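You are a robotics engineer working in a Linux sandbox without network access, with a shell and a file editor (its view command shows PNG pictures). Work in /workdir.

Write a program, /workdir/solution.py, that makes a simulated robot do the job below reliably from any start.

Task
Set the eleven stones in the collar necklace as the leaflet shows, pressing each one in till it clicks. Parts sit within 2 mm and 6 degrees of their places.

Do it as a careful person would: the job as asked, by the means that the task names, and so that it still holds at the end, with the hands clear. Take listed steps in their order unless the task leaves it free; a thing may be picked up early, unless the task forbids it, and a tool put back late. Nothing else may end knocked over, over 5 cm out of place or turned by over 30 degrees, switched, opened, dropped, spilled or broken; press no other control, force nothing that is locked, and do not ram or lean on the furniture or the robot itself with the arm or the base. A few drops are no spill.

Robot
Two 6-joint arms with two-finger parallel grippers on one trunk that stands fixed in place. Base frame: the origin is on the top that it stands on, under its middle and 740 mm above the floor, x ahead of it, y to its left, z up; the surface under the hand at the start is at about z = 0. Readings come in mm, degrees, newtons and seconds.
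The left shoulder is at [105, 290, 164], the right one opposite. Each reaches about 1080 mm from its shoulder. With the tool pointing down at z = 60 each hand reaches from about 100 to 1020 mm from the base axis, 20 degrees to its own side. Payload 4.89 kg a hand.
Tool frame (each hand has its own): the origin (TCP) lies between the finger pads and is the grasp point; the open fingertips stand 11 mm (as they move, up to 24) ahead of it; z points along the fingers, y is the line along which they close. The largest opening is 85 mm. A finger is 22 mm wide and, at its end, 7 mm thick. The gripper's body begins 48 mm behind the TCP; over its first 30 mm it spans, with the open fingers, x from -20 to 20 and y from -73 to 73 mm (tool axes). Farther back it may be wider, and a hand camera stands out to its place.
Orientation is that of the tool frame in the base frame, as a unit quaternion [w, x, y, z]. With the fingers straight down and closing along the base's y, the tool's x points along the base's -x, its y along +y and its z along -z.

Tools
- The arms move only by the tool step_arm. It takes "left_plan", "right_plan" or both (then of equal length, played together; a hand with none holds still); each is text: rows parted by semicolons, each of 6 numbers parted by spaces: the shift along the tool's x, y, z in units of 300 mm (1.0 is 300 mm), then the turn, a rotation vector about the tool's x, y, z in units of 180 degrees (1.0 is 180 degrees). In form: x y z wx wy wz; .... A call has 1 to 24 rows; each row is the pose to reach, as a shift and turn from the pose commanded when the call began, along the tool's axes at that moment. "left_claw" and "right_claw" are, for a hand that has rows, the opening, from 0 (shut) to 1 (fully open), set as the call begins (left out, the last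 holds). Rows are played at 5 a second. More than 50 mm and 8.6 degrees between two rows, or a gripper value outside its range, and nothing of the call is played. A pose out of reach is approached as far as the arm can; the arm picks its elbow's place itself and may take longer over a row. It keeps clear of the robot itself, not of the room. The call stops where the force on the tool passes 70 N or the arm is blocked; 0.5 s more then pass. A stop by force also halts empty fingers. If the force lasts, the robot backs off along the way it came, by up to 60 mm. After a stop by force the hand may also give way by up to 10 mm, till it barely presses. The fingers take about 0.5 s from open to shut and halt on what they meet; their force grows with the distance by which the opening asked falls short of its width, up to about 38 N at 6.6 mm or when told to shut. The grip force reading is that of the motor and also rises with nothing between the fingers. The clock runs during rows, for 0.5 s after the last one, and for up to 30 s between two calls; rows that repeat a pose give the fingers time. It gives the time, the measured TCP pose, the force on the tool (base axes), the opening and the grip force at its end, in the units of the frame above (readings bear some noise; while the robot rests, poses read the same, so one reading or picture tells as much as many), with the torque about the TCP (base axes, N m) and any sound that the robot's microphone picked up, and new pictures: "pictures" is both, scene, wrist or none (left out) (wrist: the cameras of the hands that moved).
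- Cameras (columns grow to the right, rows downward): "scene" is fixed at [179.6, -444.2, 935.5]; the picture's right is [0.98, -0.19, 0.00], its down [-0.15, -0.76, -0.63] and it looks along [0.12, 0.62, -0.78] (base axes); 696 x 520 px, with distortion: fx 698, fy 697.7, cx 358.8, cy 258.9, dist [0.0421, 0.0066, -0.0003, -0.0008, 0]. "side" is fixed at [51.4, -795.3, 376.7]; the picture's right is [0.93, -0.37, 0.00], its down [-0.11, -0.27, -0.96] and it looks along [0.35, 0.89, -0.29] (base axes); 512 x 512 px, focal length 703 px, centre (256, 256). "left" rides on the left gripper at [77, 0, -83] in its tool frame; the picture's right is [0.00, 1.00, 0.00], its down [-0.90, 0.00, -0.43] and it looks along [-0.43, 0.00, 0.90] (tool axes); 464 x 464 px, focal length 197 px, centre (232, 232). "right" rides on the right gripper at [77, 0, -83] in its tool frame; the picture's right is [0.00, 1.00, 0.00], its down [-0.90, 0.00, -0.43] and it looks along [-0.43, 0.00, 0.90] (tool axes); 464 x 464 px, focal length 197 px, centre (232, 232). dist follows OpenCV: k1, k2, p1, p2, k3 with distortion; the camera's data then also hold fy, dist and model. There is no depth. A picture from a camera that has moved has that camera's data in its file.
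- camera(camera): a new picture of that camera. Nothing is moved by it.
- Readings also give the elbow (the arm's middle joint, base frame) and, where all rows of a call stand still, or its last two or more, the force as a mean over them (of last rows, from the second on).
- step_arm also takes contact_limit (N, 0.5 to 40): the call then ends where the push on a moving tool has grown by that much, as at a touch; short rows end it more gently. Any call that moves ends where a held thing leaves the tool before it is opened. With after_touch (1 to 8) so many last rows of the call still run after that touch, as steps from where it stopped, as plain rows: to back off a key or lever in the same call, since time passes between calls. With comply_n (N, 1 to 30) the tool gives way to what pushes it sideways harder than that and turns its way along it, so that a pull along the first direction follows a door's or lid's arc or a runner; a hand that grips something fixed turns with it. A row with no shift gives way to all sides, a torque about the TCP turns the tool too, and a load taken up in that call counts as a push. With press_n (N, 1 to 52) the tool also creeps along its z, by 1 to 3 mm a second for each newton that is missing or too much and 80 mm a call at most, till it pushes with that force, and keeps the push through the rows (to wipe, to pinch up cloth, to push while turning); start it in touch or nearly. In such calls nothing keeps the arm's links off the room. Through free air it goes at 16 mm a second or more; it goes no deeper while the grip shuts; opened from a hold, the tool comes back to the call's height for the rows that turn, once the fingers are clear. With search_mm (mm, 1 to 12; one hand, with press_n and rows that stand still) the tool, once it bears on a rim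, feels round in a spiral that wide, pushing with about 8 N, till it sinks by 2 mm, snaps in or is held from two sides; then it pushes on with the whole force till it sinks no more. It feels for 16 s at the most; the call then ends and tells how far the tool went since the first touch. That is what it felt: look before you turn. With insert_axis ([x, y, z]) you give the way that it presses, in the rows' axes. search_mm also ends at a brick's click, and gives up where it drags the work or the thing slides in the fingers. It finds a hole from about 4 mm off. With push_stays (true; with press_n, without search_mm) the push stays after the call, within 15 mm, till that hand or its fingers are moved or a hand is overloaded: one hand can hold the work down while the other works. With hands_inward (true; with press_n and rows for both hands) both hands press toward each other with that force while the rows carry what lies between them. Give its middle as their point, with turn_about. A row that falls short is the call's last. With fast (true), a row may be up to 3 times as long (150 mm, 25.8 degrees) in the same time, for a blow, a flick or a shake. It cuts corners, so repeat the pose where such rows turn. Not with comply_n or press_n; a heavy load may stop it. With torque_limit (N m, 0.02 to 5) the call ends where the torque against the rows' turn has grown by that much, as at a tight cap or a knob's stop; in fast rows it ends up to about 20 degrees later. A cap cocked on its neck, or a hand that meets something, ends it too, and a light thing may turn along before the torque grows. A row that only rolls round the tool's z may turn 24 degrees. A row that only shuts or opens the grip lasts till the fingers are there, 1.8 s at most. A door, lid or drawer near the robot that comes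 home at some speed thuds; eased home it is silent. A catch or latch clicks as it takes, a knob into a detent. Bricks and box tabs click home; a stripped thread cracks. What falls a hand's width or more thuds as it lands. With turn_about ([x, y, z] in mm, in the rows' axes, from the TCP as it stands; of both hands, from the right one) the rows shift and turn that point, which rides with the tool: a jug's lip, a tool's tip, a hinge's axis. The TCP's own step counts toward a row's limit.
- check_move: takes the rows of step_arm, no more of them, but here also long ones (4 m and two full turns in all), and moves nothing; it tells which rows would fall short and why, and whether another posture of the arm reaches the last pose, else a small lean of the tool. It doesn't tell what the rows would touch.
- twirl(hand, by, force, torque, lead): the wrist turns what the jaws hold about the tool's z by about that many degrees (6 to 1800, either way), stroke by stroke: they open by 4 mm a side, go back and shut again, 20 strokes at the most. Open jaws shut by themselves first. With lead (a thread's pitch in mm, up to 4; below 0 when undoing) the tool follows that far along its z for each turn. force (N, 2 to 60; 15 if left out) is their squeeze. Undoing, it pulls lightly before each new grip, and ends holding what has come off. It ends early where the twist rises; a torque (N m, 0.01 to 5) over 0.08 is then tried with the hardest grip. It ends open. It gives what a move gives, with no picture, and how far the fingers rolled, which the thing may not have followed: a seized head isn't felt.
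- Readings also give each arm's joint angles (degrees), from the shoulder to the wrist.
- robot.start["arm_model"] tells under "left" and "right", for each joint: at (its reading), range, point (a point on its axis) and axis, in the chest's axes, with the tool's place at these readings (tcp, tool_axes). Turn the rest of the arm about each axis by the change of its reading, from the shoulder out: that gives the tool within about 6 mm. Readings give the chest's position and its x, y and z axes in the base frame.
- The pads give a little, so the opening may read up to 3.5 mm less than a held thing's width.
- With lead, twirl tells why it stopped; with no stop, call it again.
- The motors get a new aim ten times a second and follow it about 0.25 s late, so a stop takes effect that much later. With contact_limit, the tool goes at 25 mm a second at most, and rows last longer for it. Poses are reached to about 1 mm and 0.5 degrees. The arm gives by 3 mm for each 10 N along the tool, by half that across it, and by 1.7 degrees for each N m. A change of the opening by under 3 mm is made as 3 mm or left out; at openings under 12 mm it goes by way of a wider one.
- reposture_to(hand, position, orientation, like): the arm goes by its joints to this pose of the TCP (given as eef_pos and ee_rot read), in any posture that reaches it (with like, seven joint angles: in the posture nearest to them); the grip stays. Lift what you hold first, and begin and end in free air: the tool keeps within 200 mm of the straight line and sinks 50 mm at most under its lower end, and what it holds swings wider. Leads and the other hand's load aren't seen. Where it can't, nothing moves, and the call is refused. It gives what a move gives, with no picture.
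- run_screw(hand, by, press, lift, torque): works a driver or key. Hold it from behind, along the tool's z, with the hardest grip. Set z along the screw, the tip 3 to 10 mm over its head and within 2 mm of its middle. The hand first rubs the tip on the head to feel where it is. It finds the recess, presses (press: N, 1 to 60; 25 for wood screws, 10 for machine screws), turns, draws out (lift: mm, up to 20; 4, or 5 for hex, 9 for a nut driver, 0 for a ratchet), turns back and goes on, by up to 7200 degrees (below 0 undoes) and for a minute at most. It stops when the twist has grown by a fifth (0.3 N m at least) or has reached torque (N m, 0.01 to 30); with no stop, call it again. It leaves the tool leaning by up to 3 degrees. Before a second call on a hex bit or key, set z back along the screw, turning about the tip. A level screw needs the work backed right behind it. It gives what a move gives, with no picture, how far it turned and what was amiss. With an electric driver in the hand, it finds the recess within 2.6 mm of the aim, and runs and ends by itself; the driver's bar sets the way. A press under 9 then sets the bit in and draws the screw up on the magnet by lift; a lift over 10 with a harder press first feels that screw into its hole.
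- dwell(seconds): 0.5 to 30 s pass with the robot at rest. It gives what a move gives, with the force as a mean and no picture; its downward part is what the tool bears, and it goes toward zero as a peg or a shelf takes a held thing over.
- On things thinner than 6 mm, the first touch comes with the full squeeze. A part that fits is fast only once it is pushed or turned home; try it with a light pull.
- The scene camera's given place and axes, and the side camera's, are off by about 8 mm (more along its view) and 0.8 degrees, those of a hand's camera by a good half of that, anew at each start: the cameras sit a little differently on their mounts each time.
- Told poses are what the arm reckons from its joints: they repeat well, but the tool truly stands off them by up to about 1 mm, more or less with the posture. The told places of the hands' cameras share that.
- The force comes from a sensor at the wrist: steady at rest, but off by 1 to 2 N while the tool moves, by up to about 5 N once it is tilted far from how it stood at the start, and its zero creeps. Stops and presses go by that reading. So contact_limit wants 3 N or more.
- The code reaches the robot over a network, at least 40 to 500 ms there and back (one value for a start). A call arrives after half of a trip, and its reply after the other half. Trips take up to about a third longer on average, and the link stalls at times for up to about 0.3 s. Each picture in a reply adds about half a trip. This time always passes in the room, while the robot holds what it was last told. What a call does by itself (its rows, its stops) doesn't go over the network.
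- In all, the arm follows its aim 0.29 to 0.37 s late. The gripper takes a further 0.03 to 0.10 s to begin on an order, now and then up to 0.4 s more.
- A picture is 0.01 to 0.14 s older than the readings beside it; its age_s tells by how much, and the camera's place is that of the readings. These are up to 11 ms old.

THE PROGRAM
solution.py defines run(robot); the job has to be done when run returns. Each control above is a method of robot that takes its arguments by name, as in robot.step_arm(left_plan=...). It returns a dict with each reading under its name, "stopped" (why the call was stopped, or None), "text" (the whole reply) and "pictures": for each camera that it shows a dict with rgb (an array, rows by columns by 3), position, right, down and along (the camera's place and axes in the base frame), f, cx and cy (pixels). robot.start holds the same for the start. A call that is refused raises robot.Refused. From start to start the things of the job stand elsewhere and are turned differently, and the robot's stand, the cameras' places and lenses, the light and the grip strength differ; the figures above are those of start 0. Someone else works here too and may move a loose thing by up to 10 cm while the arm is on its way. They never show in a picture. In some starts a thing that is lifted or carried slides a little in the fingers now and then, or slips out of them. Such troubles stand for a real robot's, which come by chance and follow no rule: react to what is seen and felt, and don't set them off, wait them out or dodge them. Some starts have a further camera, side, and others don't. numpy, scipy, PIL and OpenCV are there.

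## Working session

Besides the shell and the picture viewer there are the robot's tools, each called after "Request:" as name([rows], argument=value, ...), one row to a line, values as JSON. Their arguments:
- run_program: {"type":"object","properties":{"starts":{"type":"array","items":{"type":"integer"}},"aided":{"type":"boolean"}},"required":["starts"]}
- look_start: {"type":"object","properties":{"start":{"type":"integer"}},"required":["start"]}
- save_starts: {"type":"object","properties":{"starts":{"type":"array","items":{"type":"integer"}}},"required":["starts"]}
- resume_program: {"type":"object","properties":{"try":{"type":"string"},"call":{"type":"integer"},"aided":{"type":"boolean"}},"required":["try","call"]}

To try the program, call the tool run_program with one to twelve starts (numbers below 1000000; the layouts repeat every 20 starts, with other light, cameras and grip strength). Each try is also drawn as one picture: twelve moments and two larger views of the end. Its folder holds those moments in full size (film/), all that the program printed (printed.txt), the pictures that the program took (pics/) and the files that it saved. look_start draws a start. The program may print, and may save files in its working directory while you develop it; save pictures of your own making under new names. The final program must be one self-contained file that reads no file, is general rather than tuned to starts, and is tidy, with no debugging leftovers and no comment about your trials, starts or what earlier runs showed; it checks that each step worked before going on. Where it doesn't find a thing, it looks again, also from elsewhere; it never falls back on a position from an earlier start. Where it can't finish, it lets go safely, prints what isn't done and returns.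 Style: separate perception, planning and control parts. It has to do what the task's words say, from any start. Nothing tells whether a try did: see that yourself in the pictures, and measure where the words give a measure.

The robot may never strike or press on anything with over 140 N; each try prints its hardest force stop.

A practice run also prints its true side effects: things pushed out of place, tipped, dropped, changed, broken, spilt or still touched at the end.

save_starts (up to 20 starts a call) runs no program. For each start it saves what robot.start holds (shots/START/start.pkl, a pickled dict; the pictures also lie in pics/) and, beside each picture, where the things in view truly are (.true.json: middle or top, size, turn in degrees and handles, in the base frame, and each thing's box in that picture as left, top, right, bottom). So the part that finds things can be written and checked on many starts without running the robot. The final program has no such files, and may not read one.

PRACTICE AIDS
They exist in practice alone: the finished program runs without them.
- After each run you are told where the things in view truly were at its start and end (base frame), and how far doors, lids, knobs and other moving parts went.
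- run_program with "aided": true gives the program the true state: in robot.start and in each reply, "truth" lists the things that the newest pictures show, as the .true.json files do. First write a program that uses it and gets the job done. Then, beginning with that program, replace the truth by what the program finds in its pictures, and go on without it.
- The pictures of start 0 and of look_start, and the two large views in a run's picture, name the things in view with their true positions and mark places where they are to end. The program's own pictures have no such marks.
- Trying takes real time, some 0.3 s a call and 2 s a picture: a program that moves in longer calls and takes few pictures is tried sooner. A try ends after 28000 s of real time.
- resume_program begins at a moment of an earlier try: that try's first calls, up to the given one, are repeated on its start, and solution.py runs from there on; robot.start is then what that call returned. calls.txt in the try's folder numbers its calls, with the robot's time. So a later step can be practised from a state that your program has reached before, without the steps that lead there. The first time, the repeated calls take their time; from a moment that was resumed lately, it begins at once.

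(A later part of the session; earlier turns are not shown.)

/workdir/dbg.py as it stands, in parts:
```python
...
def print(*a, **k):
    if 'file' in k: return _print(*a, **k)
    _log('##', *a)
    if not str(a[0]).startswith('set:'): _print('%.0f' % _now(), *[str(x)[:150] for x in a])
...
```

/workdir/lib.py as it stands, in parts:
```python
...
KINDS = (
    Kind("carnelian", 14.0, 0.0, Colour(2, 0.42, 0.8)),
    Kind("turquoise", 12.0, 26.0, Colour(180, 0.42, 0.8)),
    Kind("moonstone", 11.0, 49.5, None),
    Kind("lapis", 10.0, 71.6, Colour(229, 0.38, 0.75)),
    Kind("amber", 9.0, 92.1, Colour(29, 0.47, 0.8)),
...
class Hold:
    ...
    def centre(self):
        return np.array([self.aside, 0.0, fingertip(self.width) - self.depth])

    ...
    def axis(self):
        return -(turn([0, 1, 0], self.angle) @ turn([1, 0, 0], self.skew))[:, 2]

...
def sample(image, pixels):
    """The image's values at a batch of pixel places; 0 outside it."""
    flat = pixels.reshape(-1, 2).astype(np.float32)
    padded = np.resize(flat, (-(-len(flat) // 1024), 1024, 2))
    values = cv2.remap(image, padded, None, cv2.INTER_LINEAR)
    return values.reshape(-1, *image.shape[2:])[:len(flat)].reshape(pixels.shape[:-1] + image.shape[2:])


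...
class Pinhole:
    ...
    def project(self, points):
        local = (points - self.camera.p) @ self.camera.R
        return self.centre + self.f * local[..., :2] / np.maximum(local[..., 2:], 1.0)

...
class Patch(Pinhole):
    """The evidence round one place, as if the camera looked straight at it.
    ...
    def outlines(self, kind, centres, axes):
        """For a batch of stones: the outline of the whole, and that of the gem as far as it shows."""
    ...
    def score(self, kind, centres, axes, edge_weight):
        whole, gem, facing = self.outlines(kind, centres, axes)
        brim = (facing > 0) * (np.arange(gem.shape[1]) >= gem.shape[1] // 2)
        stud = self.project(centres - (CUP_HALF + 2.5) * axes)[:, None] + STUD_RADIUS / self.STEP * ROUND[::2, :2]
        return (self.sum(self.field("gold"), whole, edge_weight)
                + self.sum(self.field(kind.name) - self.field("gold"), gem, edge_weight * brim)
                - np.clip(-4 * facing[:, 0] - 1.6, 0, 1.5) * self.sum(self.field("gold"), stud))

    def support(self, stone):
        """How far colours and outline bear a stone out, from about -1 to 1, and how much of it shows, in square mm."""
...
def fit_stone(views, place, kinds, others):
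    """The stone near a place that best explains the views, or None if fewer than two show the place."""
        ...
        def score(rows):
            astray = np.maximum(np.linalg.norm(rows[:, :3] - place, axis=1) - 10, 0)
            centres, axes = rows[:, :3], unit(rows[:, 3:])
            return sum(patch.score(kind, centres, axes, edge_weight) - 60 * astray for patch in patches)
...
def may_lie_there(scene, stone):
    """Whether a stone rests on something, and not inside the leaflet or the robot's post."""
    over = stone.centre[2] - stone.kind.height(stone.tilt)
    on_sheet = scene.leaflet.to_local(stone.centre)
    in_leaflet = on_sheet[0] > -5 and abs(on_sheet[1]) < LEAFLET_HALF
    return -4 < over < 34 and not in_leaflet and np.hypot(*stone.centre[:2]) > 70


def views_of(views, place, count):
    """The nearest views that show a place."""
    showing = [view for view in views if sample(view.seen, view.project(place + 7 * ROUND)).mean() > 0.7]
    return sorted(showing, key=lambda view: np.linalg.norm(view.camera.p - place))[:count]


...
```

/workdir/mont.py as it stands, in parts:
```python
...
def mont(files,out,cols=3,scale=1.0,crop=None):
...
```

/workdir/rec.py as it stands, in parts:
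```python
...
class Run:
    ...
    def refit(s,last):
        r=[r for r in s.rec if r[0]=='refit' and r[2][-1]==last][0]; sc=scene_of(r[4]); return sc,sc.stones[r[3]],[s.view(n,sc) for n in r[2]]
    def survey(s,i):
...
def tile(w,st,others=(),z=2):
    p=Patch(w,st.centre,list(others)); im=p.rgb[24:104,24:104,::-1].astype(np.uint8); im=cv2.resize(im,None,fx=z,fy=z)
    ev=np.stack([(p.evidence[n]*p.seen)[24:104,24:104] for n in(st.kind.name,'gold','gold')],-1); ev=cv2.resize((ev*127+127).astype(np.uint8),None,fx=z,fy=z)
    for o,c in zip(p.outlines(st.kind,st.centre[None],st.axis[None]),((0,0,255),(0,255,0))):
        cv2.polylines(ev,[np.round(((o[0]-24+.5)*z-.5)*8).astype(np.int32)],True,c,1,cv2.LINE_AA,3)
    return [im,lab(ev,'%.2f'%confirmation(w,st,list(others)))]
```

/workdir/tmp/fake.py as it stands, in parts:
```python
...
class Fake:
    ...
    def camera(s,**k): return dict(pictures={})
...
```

Request:
run_program(starts=[120,121,122,123,124,125,126,127,128,129,134,137])

```text
start 120: the program ran to its end; ended at 569 s after 230 calls; force stops 0; side effects: none; picture: runs/021_start120/film.png
truly, at the start (base frame, mm): carnelian stone middle [265.0, 20.0, 21.0], turned 11.0 degrees; turquoise stone middle [278.0, -15.0, 21.0], turned -178.0 degrees; turquoise stone middle [195.0, 271.0, 9.0], turned -21.0 degrees; moonstone stone middle [236.0, -64.0, 20.0], turned 11.0 degrees; moonstone stone middle [319.0, -274.0, 8.0], turned 91.0 degrees; lapis stone middle [221.0, -225.0, 8.0], turned -29.0 degrees; lapis stone middle [282.0, 316.0, 8.0], turned -173.0 degrees; amber stone middle [382.0, 136.0, 20.0], turned -43.0 degrees; amber stone middle [207.0, 31.0, 8.0], turned -136.0 degrees; jade stone middle [263.0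, 79.0, 20.0], turned -47.0 degrees; jade stone middle [436.0, 242.0, 20.0], turned 29.0 degrees; collar necklace leaflet middle [630.0, 84.0, 133.0], turned -90.0 degrees; setting board middle [355.0, 35.0, 10.0], turned -90.0 degrees; collar necklace middle [357.0, 35.0, 16.0], turned -90.0 degrees
truly, at the end (base frame, mm): carnelian stone middle [290.0, 36.0, 23.0], turned 33.0 degrees; turquoise stone middle [297.0, 2.0, 23.0], turned -171.0 degrees; turquoise stone middle [298.0, 70.0, 23.0], turned -61.0 degrees; moonstone stone middle [316.0, -24.0, 23.0], turned 21.0 degrees; moonstone stone middle [318.0, 95.0, 23.0], turned -90.0 degrees; lapis stone middle [342.0, -39.0, 22.0], turned 29.0 degrees; lapis stone middle [345.0, 109.0, 22.0], turned 86.0 degrees; amber stone middle [369.0, -43.0, 22.0], turned -133.0 degrees; amber stone middle [372.0, 112.0, 22.0], turned -166.0 degrees; jade stone middle [395.0, -39.0, 22.0], turned -57.0 degrees; jade stone middle [397.0, 107.0, 22.0], turned 8.0 degrees; collar necklace leaflet middle [630.0, 84.0, 133.0], turned -90.0 degrees
299 the lapis isn't where it was
569 all eleven stones are set
t 569 calls 230 views 84 turns 1 cpu 37

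start 121: the program ran to its end; ended at 597 s after 248 calls; force stops 0; side effects: none; picture: runs/021_start121/film.png
truly, at the start (base frame, mm): carnelian stone middle [356.0, 207.0, 9.0], turned 1.0 degrees; turquoise stone middle [247.0, -339.0, 9.0], turned 173.0 degrees; turquoise stone middle [456.0, 212.0, 9.0], turned -54.0 degrees; moonstone stone middle [239.0, 154.0, 20.0], turned -144.0 degrees; moonstone stone middle [251.0, -122.0, 20.0], turned -82.0 degrees; lapis stone middle [414.0, -339.0, 8.0], turned -129.0 degrees; lapis stone middle [301.0, 47.0, 20.0], turned -40.0 degrees; amber stone middle [220.0, 69.0, 9.0], turned 91.0 degrees; amber stone middle [292.0, -181.0, 20.0], turned 73.0 degrees; jade stone middle [215.0, -56.0, 8.0], turned 67.0 degrees; jade stone middle [455.0, -179.0, 20.0], turned -112.0 degrees; collar necklace leaflet middle [615.0, -6.0, 133.0], turned -85.0 degrees; setting board middle [355.0, -65.0, 10.0], turned -90.0 degrees; collar necklace middle [357.0, -65.0, 16.0], turned -90.0 degrees
truly, at the end (base frame, mm): carnelian stone middle [289.0, -67.0, 23.0], turned 2.0 degrees; turquoise stone middle [297.0, -33.0, 23.0], turned -123.0 degrees; turquoise stone middle [298.0, -101.0, 23.0], turned -53.0 degrees; moonstone stone middle [316.0, -7.0, 23.0], turned -123.0 degrees; moonstone stone middle [318.0, -126.0, 23.0], turned -91.0 degrees; lapis stone middle [344.0, -140.0, 22.0], turned 6.0 degrees; lapis stone middle [341.0, 8.0, 22.0], turned -89.0 degrees; amber stone middle [372.0, -143.0, 22.0], turned 18.0 degrees; amber stone middle [369.0, 13.0, 22.0], turned 155.0 degrees; jade stone middle [394.0, 8.0, 22.0], turned 56.0 degrees; jade stone middle [397.0, -138.0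, 22.0], turned -101.0 degrees
597 all eleven stones are set
t 597 calls 248 views 81 turns 4 cpu 42

start 122: the program ran to its end; ended at 513 s after 210 calls; force stops 0; side effects: none; picture: runs/021_start122/film.png
truly, at the start (base frame, mm): carnelian stone middle [213.0, -139.0, 9.0], turned 75.0 degrees; turquoise stone middle [272.0, -97.0, 21.0], turned -126.0 degrees; turquoise stone middle [256.0, -188.0, 21.0], turned -63.0 degrees; moonstone stone middle [238.0, 224.0, 8.0], turned -80.0 degrees; moonstone stone middle [214.0, -78.0, 8.0], turned -121.0 degrees; lapis stone middle [269.0, -371.0, 8.0], turned 126.0 degrees; lapis stone middle [415.0, 203.0, 8.0], turned 175.0 degrees; amber stone middle [193.0, 125.0, 8.0], turned 147.0 degrees; amber stone middle [211.0, -289.0, 8.0], turned -96.0 degrees; jade stone middle [251.0, -262.0, 20.0], turned 134.0 degrees; jade stone middle [454.0, -190.0, 20.0], turned 25.0 degrees; collar necklace leaflet middle [603.0, -100.0, 133.0], turned -94.0 degrees; setting board middle [355.0, -65.0, 10.0], turned -90.0 degrees; collar necklace middle [357.0, -65.0, 16.0], turned -90.0 degrees; care kit leaflet middle [464.0, -765.0, 133.0], turned -90.0 degrees; polish bottle middle [245.0, -710.0, 41.0], turned -90.0 degrees
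truly, at the end (base frame, mm): carnelian stone middle [290.0, -63.0, 23.0], turned 4.0 degrees; turquoise stone middle [297.0, -97.0, 23.0], turned 153.0 degrees; turquoise stone middle [298.0, -29.0, 23.0], turned -45.0 degrees; moonstone stone middle [318.0, -4.0, 23.0], turned 178.0 degrees; moonstone stone middle [316.0, -123.0, 23.0], turned -152.0 degrees; lapis stone middle [342.0, -138.0, 22.0], turned -85.0 degrees; lapis stone middle [344.0, 10.0, 22.0], turned 104.0 degrees; amber stone middle [369.0, -142.0, 22.0], turned 38.0 degrees; amber stone middle [372.0, 13.0, 22.0], turned 44.0 degrees; jade stone middle [397.0, 8.0, 22.0], turned 118.0 degrees; jade stone middle [395.0, -138.0, 22.0], turned 15.0 degrees; collar necklace leaflet middle [603.0, -100.0, 133.0], turned -94.0 degrees
512 all eleven stones are set
t 512 calls 210 views 70 turns 1 cpu 32

start 123: the program ran to its end; ended at 518 s after 206 calls; force stops 0; side effects: none; picture: runs/021_start123/film.png
truly, at the start (base frame, mm): carnelian stone middle [284.0, 55.0, 23.0], turned -80.0 degrees; turquoise stone middle [366.0, -61.0, 21.0], turned 171.0 degrees; turquoise stone middle [452.0, 140.0, 21.0], turned 80.0 degrees; moonstone stone middle [274.0, -6.0, 20.0], turned 33.0 degrees; moonstone stone middle [312.0, 152.0, 20.0], turned -29.0 degrees; lapis stone middle [447.0, -152.0, 20.0], turned -43.0 degrees; lapis stone middle [258.0, 122.0, 20.0], turned -171.0 degrees; amber stone middle [411.0, 341.0, 8.0], turned -166.0 degrees; amber stone middle [261.0, -90.0, 20.0], turned -41.0 degrees; jade stone middle [422.0, -72.0, 20.0], turned -54.0 degrees; jade stone middle [212.0, -43.0, 8.0], turned 18.0 degrees; collar necklace leaflet middle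 [604.0, -26.0, 133.0], turned -92.0 degrees; setting board middle [355.0, 35.0, 10.0], turned -90.0 degrees; collar necklace middle [357.0, 35.0, 16.0], turned -90.0 degrees
truly, at the end (base frame, mm): carnelian stone middle [290.0, 34.0, 23.0], turned -160.0 degrees; turquoise stone middle [298.0, -1.0, 23.0], turned -147.0 degrees; turquoise stone middle [297.0, 68.0, 23.0], turned 70.0 degrees; moonstone stone middle [318.0, -25.0, 23.0], turned -57.0 degrees; moonstone stone middle [317.0, 93.0, 23.0], turned -69.0 degrees; lapis stone middle [344.0, -40.0, 22.0], turned -53.0 degrees; lapis stone middle [342.0, 108.0, 22.0], turned 178.0 degrees; amber stone middle [371.0, -44.0, 22.0], turned -167.0 degrees; amber stone middle [370.0, 112.0, 22.0], turned 29.0 degrees; jade stone middle [395.0, 107.0, 22.0], turned -44.0 degrees; jade stone middle [396.0, -38.0, 22.0], turned 38.0 degrees
518 all eleven stones are set
t 518 calls 206 views 66 turns 1 cpu 23

start 124: the program ran to its end; ended at 474 s after 220 calls; force stops 0; side effects: none; picture: runs/021_start124/film.png
truly, at the start (base frame, mm): carnelian stone middle [292.0, 317.0, 9.0], turned -162.0 degrees; turquoise stone middle [193.0, -69.0, 9.0], turned 169.0 degrees; turquoise stone middle [219.0, 189.0, 9.0], turned 109.0 degrees; moonstone stone middle [473.0, 263.0, 20.0], turned -55.0 degrees; moonstone stone middle [198.0, -225.0, 8.0], turned 66.0 degrees; lapis stone middle [430.0, -275.0, 8.0], turned -9.0 degrees; lapis stone middle [244.0, 44.0, 20.0], turned 72.0 degrees; amber stone middle [250.0, 241.0, 20.0], turned -43.0 degrees; amber stone middle [387.0, 150.0, 20.0], turned 141.0 degrees; jade stone middle [364.0, -258.0, 8.0], turned 39.0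 degrees; jade stone middle [433.0, -88.0, 20.0], turned -174.0 degrees; collar necklace leaflet middle [618.0, 37.0, 133.0], turned -92.0 degrees; setting board middle [355.0, 35.0, 10.0], turned -90.0 degrees; collar necklace middle [357.0, 35.0, 16.0], turned -90.0 degrees; window handle middle [779.0, -294.0, 587.0], turned to 0.0 degrees (shut 0.0, open 90.0)
truly, at the end (base frame, mm): carnelian stone middle [290.0, 36.0, 23.0], turned 148.0 degrees; turquoise stone middle [298.0, 1.0, 23.0], turned 158.0 degrees; turquoise stone middle [298.0, 70.0, 23.0], turned 169.0 degrees; moonstone stone middle [318.0, 95.0, 23.0], turned -116.0 degrees; moonstone stone middle [317.0, -24.0, 23.0], turned 155.0 degrees; lapis stone middle [344.0, 109.0, 22.0], turned 31.0 degrees; lapis stone middle [343.0, -39.0, 22.0], turned 51.0 degrees; amber stone middle [371.0, 113.0, 22.0], turned -39.0 degrees; amber stone middle [370.0, -43.0, 22.0], turned 34.0 degrees; jade stone middle [396.0, 108.0, 22.0], turned 109.0 degrees; jade stone middle [395.0, -38.0, 22.0], turned 166.0 degrees; window handle middle [779.0, -294.0, 587.0], turned to 0.0 degrees (shut 0.0, open 90.0); collar necklace leaflet middle [618.0, 37.0, 133.0], turned -92.0 degrees
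truly, parts that move: window handle turns from 0 (shut) to 90 (open) degrees: 0 at the start, 0 to 0 on the way, 0 at the end
474 all eleven stones are set
t 474 calls 220 views 72 turns 2 cpu 29

start 125: the program ran to its end; ended at 660 s after 283 calls; force stops 0; side effects: none; picture: runs/021_start125/film.png
truly, at the start (base frame, mm): carnelian stone middle [271.0, 28.0, 21.0], turned -127.0 degrees; turquoise stone middle [216.0, -256.0, 9.0], turned -49.0 degrees; turquoise stone middle [258.0, -137.0, 21.0], turned -2.0 degrees; moonstone stone middle [356.0, 31.0, 20.0], turned -103.0 degrees; moonstone stone middle [214.0, 49.0, 8.0], turned -175.0 degrees; lapis stone middle [228.0, -322.0, 10.0], turned -79.0 degrees; lapis stone middle [463.0, 57.0, 20.0], turned -99.0 degrees; amber stone middle [139.0, -57.0, 9.0], turned 87.0 degrees; amber stone middle [401.0, 56.0, 20.0], turned -164.0 degrees; jade stone middle [436.0, -361.0, 8.0], turned -174.0 degrees; jade stone middle [237.0, 212.0, 8.0], turned -179.0 degrees; collar necklace leaflet middle [620.0, 1.0, 133.0], turned -87.0 degrees; setting board middle [355.0, -65.0, 10.0], turned -90.0 degrees; collar necklace middle [357.0, -65.0, 16.0], turned -90.0 degrees
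truly, at the end (base frame, mm): carnelian stone middle [290.0, -65.0, 23.0], turned -67.0 degrees; turquoise stone middle [298.0, -31.0, 23.0], turned 167.0 degrees; turquoise stone middle [298.0, -100.0, 23.0], turned -32.0 degrees; moonstone stone middle [317.0, -6.0, 23.0], turned -163.0 degrees; moonstone stone middle [317.0, -125.0, 23.0], turned 136.0 degrees; lapis stone middle [343.0, -139.0, 22.0], turned -98.0 degrees; lapis stone middle [343.0, 9.0, 22.0], turned -98.0 degrees; amber stone middle [371.0, -143.0, 22.0], turned 168.0 degrees; amber stone middle [370.0, 13.0, 22.0], turned 111.0 degrees; jade stone middle [396.0, -138.0, 22.0], turned 47.0 degrees; jade stone middle [396.0, 8.0, 22.0], turned 22.0 degrees
124 the turquoise isn't where it was
660 all eleven stones are set
t 660 calls 283 views 106 turns 5 cpu 56

start 126: the program ran to its end; ended at 507 s after 209 calls; force stops 0; side effects: none; picture: runs/021_start126/film.png
truly, at the start (base frame, mm): carnelian stone middle [197.0, 64.0, 9.0], turned -172.0 degrees; turquoise stone middle [200.0, -181.0, 9.0], turned 2.0 degrees; turquoise stone middle [435.0, 47.0, 21.0], turned -100.0 degrees; moonstone stone middle [475.0, 206.0, 8.0], turned 51.0 degrees; moonstone stone middle [189.0, -287.0, 8.0], turned 2.0 degrees; lapis stone middle [258.0, -97.0, 20.0], turned -33.0 degrees; lapis stone middle [216.0, -70.0, 8.0], turned 44.0 degrees; amber stone middle [419.0, 229.0, 8.0], turned -2.0 degrees; amber stone middle [453.0, -268.0, 20.0], turned -115.0 degrees; jade stone middle [423.0, -156.0, 20.0], turned -48.0 degrees; jade stone middle [270.0, 225.0, 8.0], turned 81.0 degrees; collar necklace leaflet middle [613.0, -145.0, 133.0], turned -91.0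 degrees; setting board middle [355.0, -65.0, 10.0], turned -90.0 degrees; collar necklace middle [357.0, -65.0, 16.0], turned -90.0 degrees
truly, at the end (base frame, mm): carnelian stone middle [290.0, -64.0, 23.0], turned -132.0 degrees; turquoise stone middle [298.0, -30.0, 23.0], turned 12.0 degrees; turquoise stone middle [298.0, -98.0, 23.0], turned 130.0 degrees; moonstone stone middle [317.0, -123.0, 23.0], turned -80.0 degrees; moonstone stone middle [318.0, -5.0, 23.0], turned 31.0 degrees; lapis stone middle [343.0, -138.0, 22.0], turned 6.0 degrees; lapis stone middle [344.0, 10.0, 22.0], turned 53.0 degrees; amber stone middle [371.0, 14.0, 22.0], turned -31.0 degrees; amber stone middle [370.0, -142.0, 22.0], turned -66.0 degrees; jade stone middle [396.0, 8.0, 22.0], turned -38.0 degrees; jade stone middle [396.0, -137.0, 22.0], turned 11.0 degrees; collar necklace leaflet middle [613.0, -145.0, 133.0], turned -91.0 degrees
507 all eleven stones are set
t 507 calls 209 views 64 turns 1 cpu 29

start 127: the program ran to its end; ended at 566 s after 235 calls; force stops 0; side effects: none; picture: runs/021_start127/film.png
truly, at the start (base frame, mm): carnelian stone middle [310.0, 39.0, 21.0], turned -140.0 degrees; turquoise stone middle [479.0, -326.0, 11.0], turned 88.0 degrees; turquoise stone middle [270.0, -78.0, 22.0], turned 115.0 degrees; moonstone stone middle [368.0, -174.0, 20.0], turned -155.0 degrees; moonstone stone middle [506.0, -92.0, 8.0], turned -171.0 degrees; lapis stone middle [383.0, 49.0, 20.0], turned -100.0 degrees; lapis stone middle [466.0, 28.0, 20.0], turned 129.0 degrees; amber stone middle [352.0, 236.0, 8.0], turned 164.0 degrees; amber stone middle [245.0, 66.0, 20.0], turned 145.0 degrees; jade stone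 middle [406.0, -173.0, 20.0], turned -114.0 degrees; jade stone middle [268.0, -128.0, 20.0], turned -166.0 degrees; collar necklace leaflet middle [619.0, -24.0, 133.0], turned -92.0 degrees; setting board middle [355.0, -65.0, 10.0], turned -90.0 degrees; collar necklace middle [357.0, -65.0, 16.0], turned -90.0 degrees
truly, at the end (base frame, mm): carnelian stone middle [289.0, -65.0, 23.0], turned -100.0 degrees; turquoise stone middle [297.0, -31.0, 23.0], turned -147.0 degrees; turquoise stone middle [297.0, -99.0, 23.0], turned 42.0 degrees; moonstone stone middle [317.0, -6.0, 23.0], turned -166.0 degrees; moonstone stone middle [317.0, -124.0, 23.0], turned -60.0 degrees; lapis stone middle [343.0, 9.0, 22.0], turned -150.0 degrees; lapis stone middle [343.0, -139.0, 22.0], turned 19.0 degrees; amber stone middle [370.0, 13.0, 22.0], turned 95.0 degrees; amber stone middle [370.0, -143.0, 22.0], turned 136.0 degrees; jade stone middle [396.0, 8.0, 22.0], turned -83.0 degrees; jade stone middle [395.0, -138.0, 22.0], turned -108.0 degrees
565 all eleven stones are set
t 565 calls 235 views 77 turns 3 cpu 33

start 128: the program ran to its end; ended at 481 s after 211 calls; force stops 0; side effects: none; picture: runs/021_start128/film.png
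truly, at the start (base frame, mm): carnelian stone middle [277.0, 83.0, 21.0], turned -116.0 degrees; turquoise stone middle [414.0, -261.0, 9.0], turned -175.0 degrees; turquoise stone middle [205.0, 27.0, 9.0], turned 166.0 degrees; moonstone stone middle [292.0, 147.0, 20.0], turned -165.0 degrees; moonstone stone middle [442.0, 159.0, 20.0], turned 179.0 degrees; lapis stone middle [185.0, -76.0, 8.0], turned 109.0 degrees; lapis stone middle [227.0, 171.0, 10.0], turned -35.0 degrees; amber stone middle [360.0, 331.0, 8.0], turned 139.0 degrees; amber stone middle [258.0, -250.0, 8.0], turned -59.0 degrees; jade stone middle [332.0, 162.0, 20.0], turned -133.0 degrees; jade stone middle [271.0, 326.0, 8.0], turned 35.0 degrees; collar necklace leaflet middle [620.0, 83.0, 133.0], turned -88.0 degrees; setting board middle [355.0, 35.0, 10.0], turned -90.0 degrees; collar necklace middle [357.0, 35.0, 16.0], turned -90.0 degrees
truly, at the end (base frame, mm): carnelian stone middle [290.0, 34.0, 23.0], turned 174.0 degrees; turquoise stone middle [298.0, 68.0, 23.0], turned -85.0 degrees; turquoise stone middle [298.0, 0.0, 23.0], turned -174.0 degrees; moonstone stone middle [317.0, -25.0, 23.0], turned -145.0 degrees; moonstone stone middle [317.0, 93.0, 23.0], turned 120.0 degrees; lapis stone middle [343.0, -40.0, 22.0], turned 130.0 degrees; lapis stone middle [343.0, 108.0, 22.0], turned -10.0 degrees; amber stone middle [370.0, 112.0, 22.0], turned 110.0 degrees; amber stone middle [371.0, -44.0, 22.0], turned 91.0 degrees; jade stone middle [396.0, -38.0, 22.0], turned 157.0 degrees; jade stone middle [395.0, 107.0, 22.0], turned -144.0 degrees; collar necklace leaflet middle [620.0, 83.0, 133.0], turned -88.0 degrees
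481 all eleven stones are set
t 481 calls 211 views 68 turns 1 cpu 27

start 129: the program ran to its end; ended at 751 s after 309 calls; force stops 0; side effects: none; picture: runs/021_start129/film.png
truly, at the start (base frame, mm): carnelian stone middle [317.0, 240.0, 9.0], turned 144.0 degrees; turquoise stone middle [391.0, -317.0, 21.0], turned 12.0 degrees; turquoise stone middle [283.0, -139.0, 21.0], turned -102.0 degrees; moonstone stone middle [188.0, 84.0, 8.0], turned -99.0 degrees; moonstone stone middle [465.0, -276.0, 20.0], turned -86.0 degrees; lapis stone middle [474.0, -327.0, 10.0], turned 33.0 degrees; lapis stone middle [206.0, 24.0, 8.0], turned 9.0 degrees; amber stone middle [353.0, 187.0, 20.0], turned 140.0 degrees; amber stone middle [252.0, -38.0, 20.0], turned 173.0 degrees; jade stone middle [499.0, -160.0, 8.0], turned 128.0 degrees; jade stone middle [422.0, 219.0, 8.0], turned -171.0 degrees; collar necklace leaflet middle [603.0, -45.0, 133.0], turned -90.0 degrees; setting board middle [355.0, -65.0, 10.0], turned -90.0 degrees; collar necklace middle [357.0, -65.0, 16.0], turned -90.0 degrees
truly, at the end (base frame, mm): carnelian stone middle [290.0, -65.0, 23.0], turned 144.0 degrees; turquoise stone middle [298.0, -99.0, 23.0], turned 40.0 degrees; turquoise stone middle [298.0, -31.0, 23.0], turned -73.0 degrees; moonstone stone middle [317.0, -125.0, 23.0], turned -70.0 degrees; moonstone stone middle [318.0, -6.0, 23.0], turned -96.0 degrees; lapis stone middle [344.0, 9.0, 22.0], turned 153.0 degrees; lapis stone middle [343.0, -139.0, 22.0], turned 177.0 degrees; amber stone middle [371.0, 12.0, 22.0], turned 70.0 degrees; amber stone middle [370.0, -144.0, 22.0], turned 17.0 degrees; jade stone middle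 [396.0, -139.0, 22.0], turned 101.0 degrees; jade stone middle [396.0, 7.0, 22.0], turned 79.0 degrees; collar necklace leaflet middle [603.0, -45.0, 133.0], turned -90.0 degrees
751 all eleven stones are set
t 751 calls 309 views 104 turns 8 cpu 66

start 134: the program ran to its end; ended at 681 s after 255 calls; force stops 0; side effects: none; picture: runs/021_start134/film.png
truly, at the start (base frame, mm): carnelian stone middle [228.0, 78.0, 13.0], turned 58.0 degrees; turquoise stone middle [438.0, -327.0, 12.0], turned -104.0 degrees; turquoise stone middle [208.0, -164.0, 9.0], turned -150.0 degrees; moonstone stone middle [387.0, -171.0, 20.0], turned 12.0 degrees; moonstone stone middle [520.0, -282.0, 11.0], turned 87.0 degrees; lapis stone middle [469.0, -227.0, 20.0], turned 162.0 degrees; lapis stone middle [282.0, 212.0, 8.0], turned -162.0 degrees; amber stone middle [255.0, -14.0, 20.0], turned -177.0 degrees; amber stone middle [444.0, 43.0, 20.0], turned 86.0 degrees; jade stone middle [308.0, -194.0, 20.0], turned -37.0 degrees; jade stone middle [440.0, 232.0, 8.0], turned 79.0 degrees; collar necklace leaflet middle [613.0, -21.0, 133.0], turned -91.0 degrees; setting board middle [355.0, -65.0, 10.0], turned -90.0 degrees; collar necklace middle [357.0, -65.0, 16.0], turned -90.0 degrees
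truly, at the end (base frame, mm): carnelian stone middle [290.0, -64.0, 23.0], turned 150.0 degrees; turquoise stone middle [298.0, -30.0, 23.0], turned 51.0 degrees; turquoise stone middle [297.0, -98.0, 23.0], turned -169.0 degrees; moonstone stone middle [317.0, -123.0, 23.0], turned 73.0 degrees; moonstone stone middle [318.0, -5.0, 23.0], turned 57.0 degrees; lapis stone middle [343.0, -138.0, 22.0], turned -88.0 degrees; lapis stone middle [344.0, 10.0, 22.0], turned 128.0 degrees; amber stone middle [370.0, -143.0, 22.0], turned 73.0 degrees; amber stone middle [371.0, 13.0, 22.0], turned -3.0 degrees; jade stone middle [395.0, -138.0, 22.0], turned 65.0 degrees; jade stone middle [396.0, 8.0, 22.0], turned -30.0 degrees
258 the next moonstone isn't found
680 all eleven stones are set
t 680 calls 255 views 94 turns 3 cpu 43

start 137: the program ran to its end; ended at 2801 s after 695 calls; force stops 0; side effects: none; picture: runs/021_start137/film.png
truly, at the start (base frame, mm): carnelian stone middle [414.0, 249.0, 9.0], turned -55.0 degrees; turquoise stone middle [409.0, -358.0, 9.0], turned 35.0 degrees; turquoise stone middle [222.0, -31.0, 9.0], turned -94.0 degrees; moonstone stone middle [434.0, -224.0, 21.0], turned -151.0 degrees; moonstone stone middle [366.0, -167.0, 20.0], turned 56.0 degrees; lapis stone middle [221.0, -243.0, 8.0], turned 119.0 degrees; lapis stone middle [241.0, 203.0, 8.0], turned 7.0 degrees; amber stone middle [320.0, 205.0, 9.0], turned -180.0 degrees; amber stone middle [277.0, -87.0, 22.0], turned 22.0 degrees; jade stone middle [288.0, -370.0, 8.0], turned 75.0 degrees; jade stone middle [219.0, -91.0, 8.0], turned -9.0 degrees; collar necklace leaflet middle [610.0, -3.0, 133.0], turned -95.0 degrees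; setting board middle [355.0, -65.0, 10.0], turned -90.0 degrees; collar necklace middle [357.0, -65.0, 16.0], turned -90.0 degrees
truly, at the end (base frame, mm): carnelian stone middle [290.0, -65.0, 23.0], turned -145.0 degrees; turquoise stone middle [298.0, -31.0, 23.0], turned -5.0 degrees; turquoise stone middle [298.0, -99.0, 23.0], turned -144.0 degrees; moonstone stone middle [317.0, -5.0, 23.0], turned 54.0 degrees; moonstone stone middle [318.0, -124.0, 23.0], turned 115.0 degrees; lapis stone middle [344.0, -139.0, 22.0], turned -155.0 degrees; lapis stone middle [343.0, 9.0, 22.0], turned -73.0 degrees; amber stone middle [371.0, -142.0, 22.0], turned 70.0 degrees; amber stone middle [278.0, -86.0, 22.0], turned 22.0 degrees; jade stone middle [288.0, -370.0, 8.0], turned 75.0 degrees; jade stone middle [368.0, -64.0, 20.0], turned -39.0 degrees
213 the right arm was stopped: stopped in row 6 (right hand): the held thing left the tool; the commanded pose is now the measured one
386 the fingers missed the lapis
514 the next lapis isn't found
717 there is no way to take the next amber
891 there is no way to take the next amber
988 there is no way to take the next amber
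1094 there is no way to take the next amber
1190 there is no way to take the next amber
1290 there is no way to take the next amber
1385 there is no way to take the next amber
1490 there is no way to take the next amber
1590 there is no way to take the next amber
1691 there is no way to take the next amber
1787 there is no way to take the next amber
1884 there is no way to take the next amber
1982 there is no way to take the next amber
2086 there is no way to take the next amber
2186 there is no way to take the next amber
2285 there is no way to take the next amber
2384 there is no way to take the next amber
2481 there is no way to take the next amber
2582 there is no way to take the next amber
2678 there is no way to take the next amber
2779 there is no way to take the next amber
2801 not set: amber, jade, jade
t 2801 calls 695 views 493 turns 93 cpu 954
```

```bash
cd /workdir && awk '$1>330 && $1<1000' runs/021_start137/log.txt | grep -E "refit|setting|turn|##|survey" | cut -c1-150 | head -70; echo; grep -E "ambe|turn|setting" runs/017_start117/log.txt | cut -c1-140 | tail -22
```

```text
 343.3 refit True moon [366.8 -74.   20.8] t22 s1.07 [58, 59, 60] 
 343.3 setting right 0.1s hold (0.0 0.0 1.6 0) gap 10 tilts 22 0 end 0 cost 0.9 seat 49.5
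 345.7 refit True moon [366.8 -73.9  20.8] t24 s0.98 [58, 59, 60, 61] 
 365.0 ## set: moonstone
 375.1 refit True lapi [ 221.5 -242.9    8. ] t0 s0.82 [63, 64] 
 375.1 setting right 0.3s hold (-10.0 0.0 1.6 0) gap 10 tilts 10 10 end 0 cost 3.3 seat -71.6
 380.4 refit True lapi [ 221.6 -242.9    8.1] t0 s0.77 [63, 64, 65] 
 386.1 ## the fingers missed the lapis
 437.4 survey 6s 80 [367.9 -64.6   0. ] 
 452.6 refit True lapi [240.5 203.2   8. ] t0 s0.78 [80, 81] 
 452.6 setting left 0.1s hold (0.0 0.0 1.6 0) gap 10 tilts 0 0 end 0 cost 1.8 seat 71.6
 454.8 refit True lapi [240.5 203.1   8.1] t0 s0.74 [80, 81, 82] 
 474.9 ## set: lapis
 485.5 refit True ambe [319.6 205.    9.2] t86 s0.87 [84, 85, 86] 
 485.5 turn left 5.4s hold (84.0 4.5 3.0 0) gap 10 tilts 2 48 end 36 cost 4.2 seat None
 493.7 refit True ambe [319.5 205.    9.3] t87 s0.85 [84, 85, 86, 87] 
 514.5 ## the next lapis isn't found
 559.0 survey 5s 103 [367.7 -64.5   0. ] 
 568.9 refit True lapi [ 181.2 -333.4    8.6] t0 s0.66 [103, 104] 
 568.9 setting right 1.9s None
 568.9 turn right 11.2s hold (-36.0 -4.5 3.0 0) gap 10 tilts 36 12 end 24 cost 2.7 seat None
 584.9 refit True lapi [ 181.4 -333.3    8.5] t0 s0.62 [103, 104, 105] 
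 617.1 refit True lapi [266.7  36.2  20.3] t25 s0.93 [107, 108, 109] 
 617.1 setting left 0.1s hold (0.0 0.0 1.6 0) gap 10 tilts 25 0 end 0 cost 1.4 seat -71.6
 623.9 refit True lapi [267.   36.2  20.3] t25 s0.91 [107, 108, 109, 110] 
 642.3 ## set: lapis
 656.6 refit True ambe [369.7 -64.5  20.1] t24 s0.98 [112, 113, 114] 
 656.6 setting right 0.1s hold (0.0 0.0 1.6 0) gap 10 tilts 24 0 end 0 cost 1.1 seat -92.1
 661.3 refit True ambe [369.8 -64.5  20.1] t23 s0.99 [112, 113, 114, 115] 
 680.2 ## set: amber
 691.2 refit True ambe [278.2 -86.1  21. ] t0 s0.75 [117, 118, 119] 
 691.2 setting right 0.7s None
 691.2 turn right 10.1s None
 691.2 turn right 5.6s None
 716.6 refit True ambe [278.1 -85.3  22.2] t1 s0.64 [120, 121] 
 716.6 setting left 0.7s None
 716.6 turn left 9.9s None
 716.6 turn left 5.6s None
 716.6 ## there is no way to take the next amber
 778.0 survey 6s 136 [368.2 -63.9   0. ] 
 787.4 refit True ambe [278.5 -86.4  22.3] t3 s0.60 [136, 137] 
 787.4 setting right 0.7s None
 787.4 turn right 9.4s None
 787.4 turn right 5.4s None
 811.7 refit True ambe [278.3 -85.4  21. ] t0 s0.67 [138, 139] 
 811.7 setting left 0.7s None
 811.7 turn left 10.0s None
 811.7 turn left 5.4s None
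 837.8 refit True jade [219.3 -90.8   8.4] t0 s0.78 [140, 141] 
 837.8 turn right 1.5s hold (0.0 0.0 4.5 0) gap 10 tilts 0 0 end 0 cost 0.1 seat None
 841.8 refit True jade [219.2 -90.9   8.5] t0 s0.68 [140, 141, 142] 
 864.1 refit True ambe [278.4 -85.9  21. ] t0 s0.71 [144, 145] 
 864.1 setting right 0.7s None
 864.1 turn right 10.1s None
 864.1 turn right 5.4s None
 890.6 refit True ambe [278.3 -85.3  21. ] t0 s0.66 [146, 147] 
 890.6 setting left 0.7s None
 890.6 turn left 9.8s None
 890.6 turn left 5.9s None
 890.6 ## there is no way to take the next amber
 952.8 survey 5s 162 [368.1 -63.9   0. ] 
 962.2 refit True ambe [278.4 -86.3  22.1] t3 s0.60 [162, 163] 
 962.2 setting right 0.7s None
 962.2 turn right 10.5s None
 962.2 turn right 6.1s None
 988.2 refit True ambe [278.4 -85.4  22.2] t2 s0.64 [164, 165] 
 988.2 setting left 0.7s None
 988.2 turn left 10.6s None
 988.2 turn left 6.4s None
 988.2 ## there is no way to take the next amber

 295.3 setting right 0.2s hold (0.0 0.0 1.6 0) gap 10 tilts 23 0 end 0 cost 2.2 seat 49.5
 332.6 setting right 0.3s hold (-10.0 0.0 1.6 0) gap 10 tilts 10 10 end 0 cost 3.3 seat -71.6
 368.7 setting left 0.2s hold (0.0 0.0 1.6 0) gap 10 tilts 0 0 end 0 cost 1.8 seat 71.6
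 401.9 refit True ambe [368.3 -63.6  20.3] t0 s0.98 [65, 66] 
 401.9 setting right 0.1s hold (0.0 0.0 1.6 0) gap 10 tilts 0 0 end 0 cost 0.2 seat 92.1
 404.1 refit True ambe [368.6 -63.8  20.4] t0 s1.01 [65, 66, 67] 
 422.2 ## set: amber
 436.0 refit True ambe [319.3 204.9   9.6] t85 s0.85 [69, 70, 71] 
 436.0 setting left 0.0s None
 436.0 turn left 6.0s hold (84.0 4.5 3.0 0) gap 10 tilts 1 48 end 36 cost 4.2 seat None
 444.8 refit True ambe [319.2 205.    9.6] t84 s0.84 [69, 70, 71, 72] 
          ambe [346.  -23.3  21.4] t86 s0.91 
 515.7 refit True ambe [345.9 -23.3  21. ] t86 s0.86 [87, 88, 89] 
 515.7 setting right 0.0s None
 515.7 turn right 6.1s hold (72.0 0.0 2.0 0) gap 5 tilts 17 36 end 36 cost 7.1 seat None
 526.1 refit True ambe [345.9 -23.2  21. ] t85 s0.83 [87, 88, 89, 90] 
 551.7 refit True ambe [364.4 -62.2  19.7] t28 s1.00 [92, 93, 94] 
 551.7 setting right 0.3s hold (0.0 2.5 1.6 0) gap 10 tilts 28 0 end 0 cost 2.2 seat -92.1
 554.7 refit True ambe [364.4 -62.3  19.8] t29 s0.97 [92, 93, 94, 95] 
 575.2 ## set: amber
 583.8 setting right 0.1s hold (0.0 0.0 1.6 0) gap 10 tilts 0 0 end 0 cost 0.5 seat 111.1
 614.8 setting right 0.7s hold (-10.0 0.0 1.6 0) gap 10 tilts 10 10 end 0 cost 3.1 seat -111.1
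```

```bash
cd /workdir && python3 - <<'E'
from rec import *
R=Run('021_start137'); rs=[r for r in R.rec if r[0]=='refit' and r[4]['stones'][r[3]][0]=='amber' and abs(r[4]['stones'][r[3]][1][0]-278)<6]
print(len(rs)); ims=[]
for r in rs[:3]:
    sc,st,V=R.refit(r[2][-1]); print(r[2],st.centre,st.axis.round(2)*10,st.tilt,st.score)
    for v in V:
        p=Patch(v,st.centre,[]); im=cv2.resize(p.rgb[...,::-1].astype(np.uint8),None,fx=2.4,fy=2.4,interpolation=cv2.INTER_CUBIC)
        o=p.outlines(st.kind,st.centre[None],st.axis[None])[0][0]
        cv2.polylines(im,[np.round(((o+.5)*2.4-.5)*8).astype(np.int32)],True,(0,0,255),1,cv2.LINE_AA,3); ims.append(im)
mont(ims[:6],'tmp/m.png',3,1)
E
```

```text
44
[117, 118, 119] [278.2 -86.1  21. ] [ 0.  0. 10.] 0.0 0.0
[120, 121] [278.1 -85.3  22.2] [-0.  -0.1 10. ] 0.7745841254031565 0.0
[136, 137] [278.5 -86.4  22.3] [ 0.4  0.3 10. ] 2.8747374630964595 0.0
```

View /workdir/tmp/m.png

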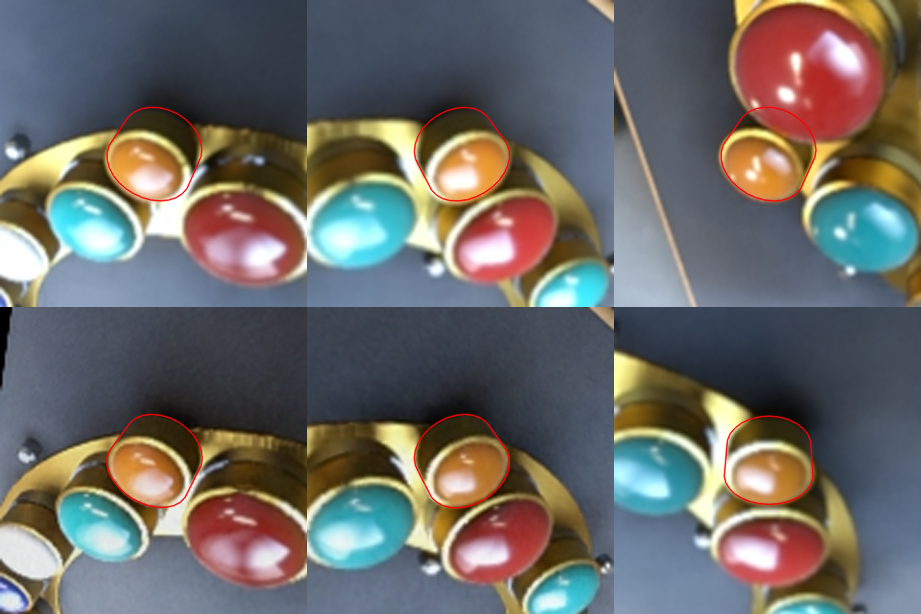

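```bash
cd /workdir && python3 - <<'E'
from rec import *
R=Run('021_start137'); S=[r for r in R.rec if r[0]=='survey']
for i in (2,3):
    sc,W=R.survey(i); c=np.array([181.3,-333.4,8.4]); V=views_of(W,c,9)
    print(i,[w.n for w in W],'showing',[(v.n,round(np.linalg.norm(v.camera.p-c))) for v in V])
    st=fit_stone(V[:4],c,KINDS,[]); print(st and (st.kind.name,st.centre,st.score,may_lie_there(sc,st)))
    print([(s.kind.name[:4],s.centre.round()) for s in sc.loose])
    if i==2:
        for w in W[6:]: print(w.n,w.camera.p.round(),w.project(c).round(),sample(w.seen,w.project(c[None])))
E
```

```text
2 [66, 67, 68, 69, 70, 71, 72, 73, 74, 75, 76, 77, 78, 79] showing [(79, 246), (73, 250), (78, 270), (74, 316)]
('lapis', array([ 180.7, -334. ,    7.4]), np.float64(0.21694496780116881), np.True_)
[('ambe', array([320., 206.,  10.])), ('ambe', array([277., -87.,  21.])), ('jade', array([219., -91.,   9.])), ('lapi', array([241., 203.,   7.])), ('jade', array([ 288., -371.,    9.]))]
72 [ 271. -243.  205.] [100.  -6.] [0.]
73 [ 258. -316.  246.] [217. 165.] [1.]
74 [ 254. -131.  240.] [ 66. 259.] [1.]
75 [351. -28. 214.] [124. 348.] [0.]
76 [ 350. -373.  202.] [480.  -3.] [0.]
77 [ 325. -204.  185.] [-414. -871.] [0.]
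78 [ 204. -210.  247.] [183. 245.] [1.]
79 [ 209. -279.  247.] [233.  94.] [1.]
3 [89, 90, 91, 92, 93, 94, 95, 96, 97, 98, 99, 100, 101, 102] showing [(96, 253), (97, 320)]
('lapis', array([ 180.5, -333.9,    7.4]), np.float64(0.27248867277073796), np.True_)
[('ambe', array([370., -64.,  19.])), ('ambe', array([277., -86.,  22.])), ('jade', array([219., -91.,   8.])), ('jade', array([ 288., -370.,    9.])), ('lapi', array([ 180., -334.,    8.]))]
```

```bash
cd /workdir && python3 - <<'E'
from rec import *
R=Run('021_start137'); sc,W=R.survey(2); c=np.array([181.3,-333.4,8.4]); V=views_of(W,c,4)
st=fit_stone(V,c,KINDS,[]); ims=[t for v in V for t in tile(v,st)]
sc2,st2,V2=R.refit(105); ims+=[t for v in V2 for t in tile(v,st2)]
ims+=[cv2.resize(V[1].rgb[85:245,137:297,::-1].astype(np.uint8),(160,160)), cv2.resize(V[0].rgb[14:174,153:313,::-1].astype(np.uint8),(160,160))]
mont(ims,'tmp/m.png',8,1)
for v in V:
    p=Patch(v,st.centre,[]); place=(st.kind,st.centre[None],st.axis[None]); s,a=p.support(st); print(round(s,2),round(a),'colours %.2f'%(p.score(*place,0.)[0]/a), v.rgb.mean().round(), p.rgb[58:70,58:70].mean((0,1)), p.rgb[10:20,10:20].mean((0,1)))
E
```

```text
0.22 339 colours 0.19 154.0 [140.3 171.8 251.3] [184.8 207.3 230.8]
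0.21 328 colours 0.17 150.0 [142.  172.7 250.8] [156.7 181.6 206.1]
0.04 353 colours 0.08 160.0 [145.9 179.1 249.2] [180.4 208.9 236.6]
0.39 350 colours 0.39 139.0 [142.7 173.5 246.5] [181.6 203.3 225.4]
```

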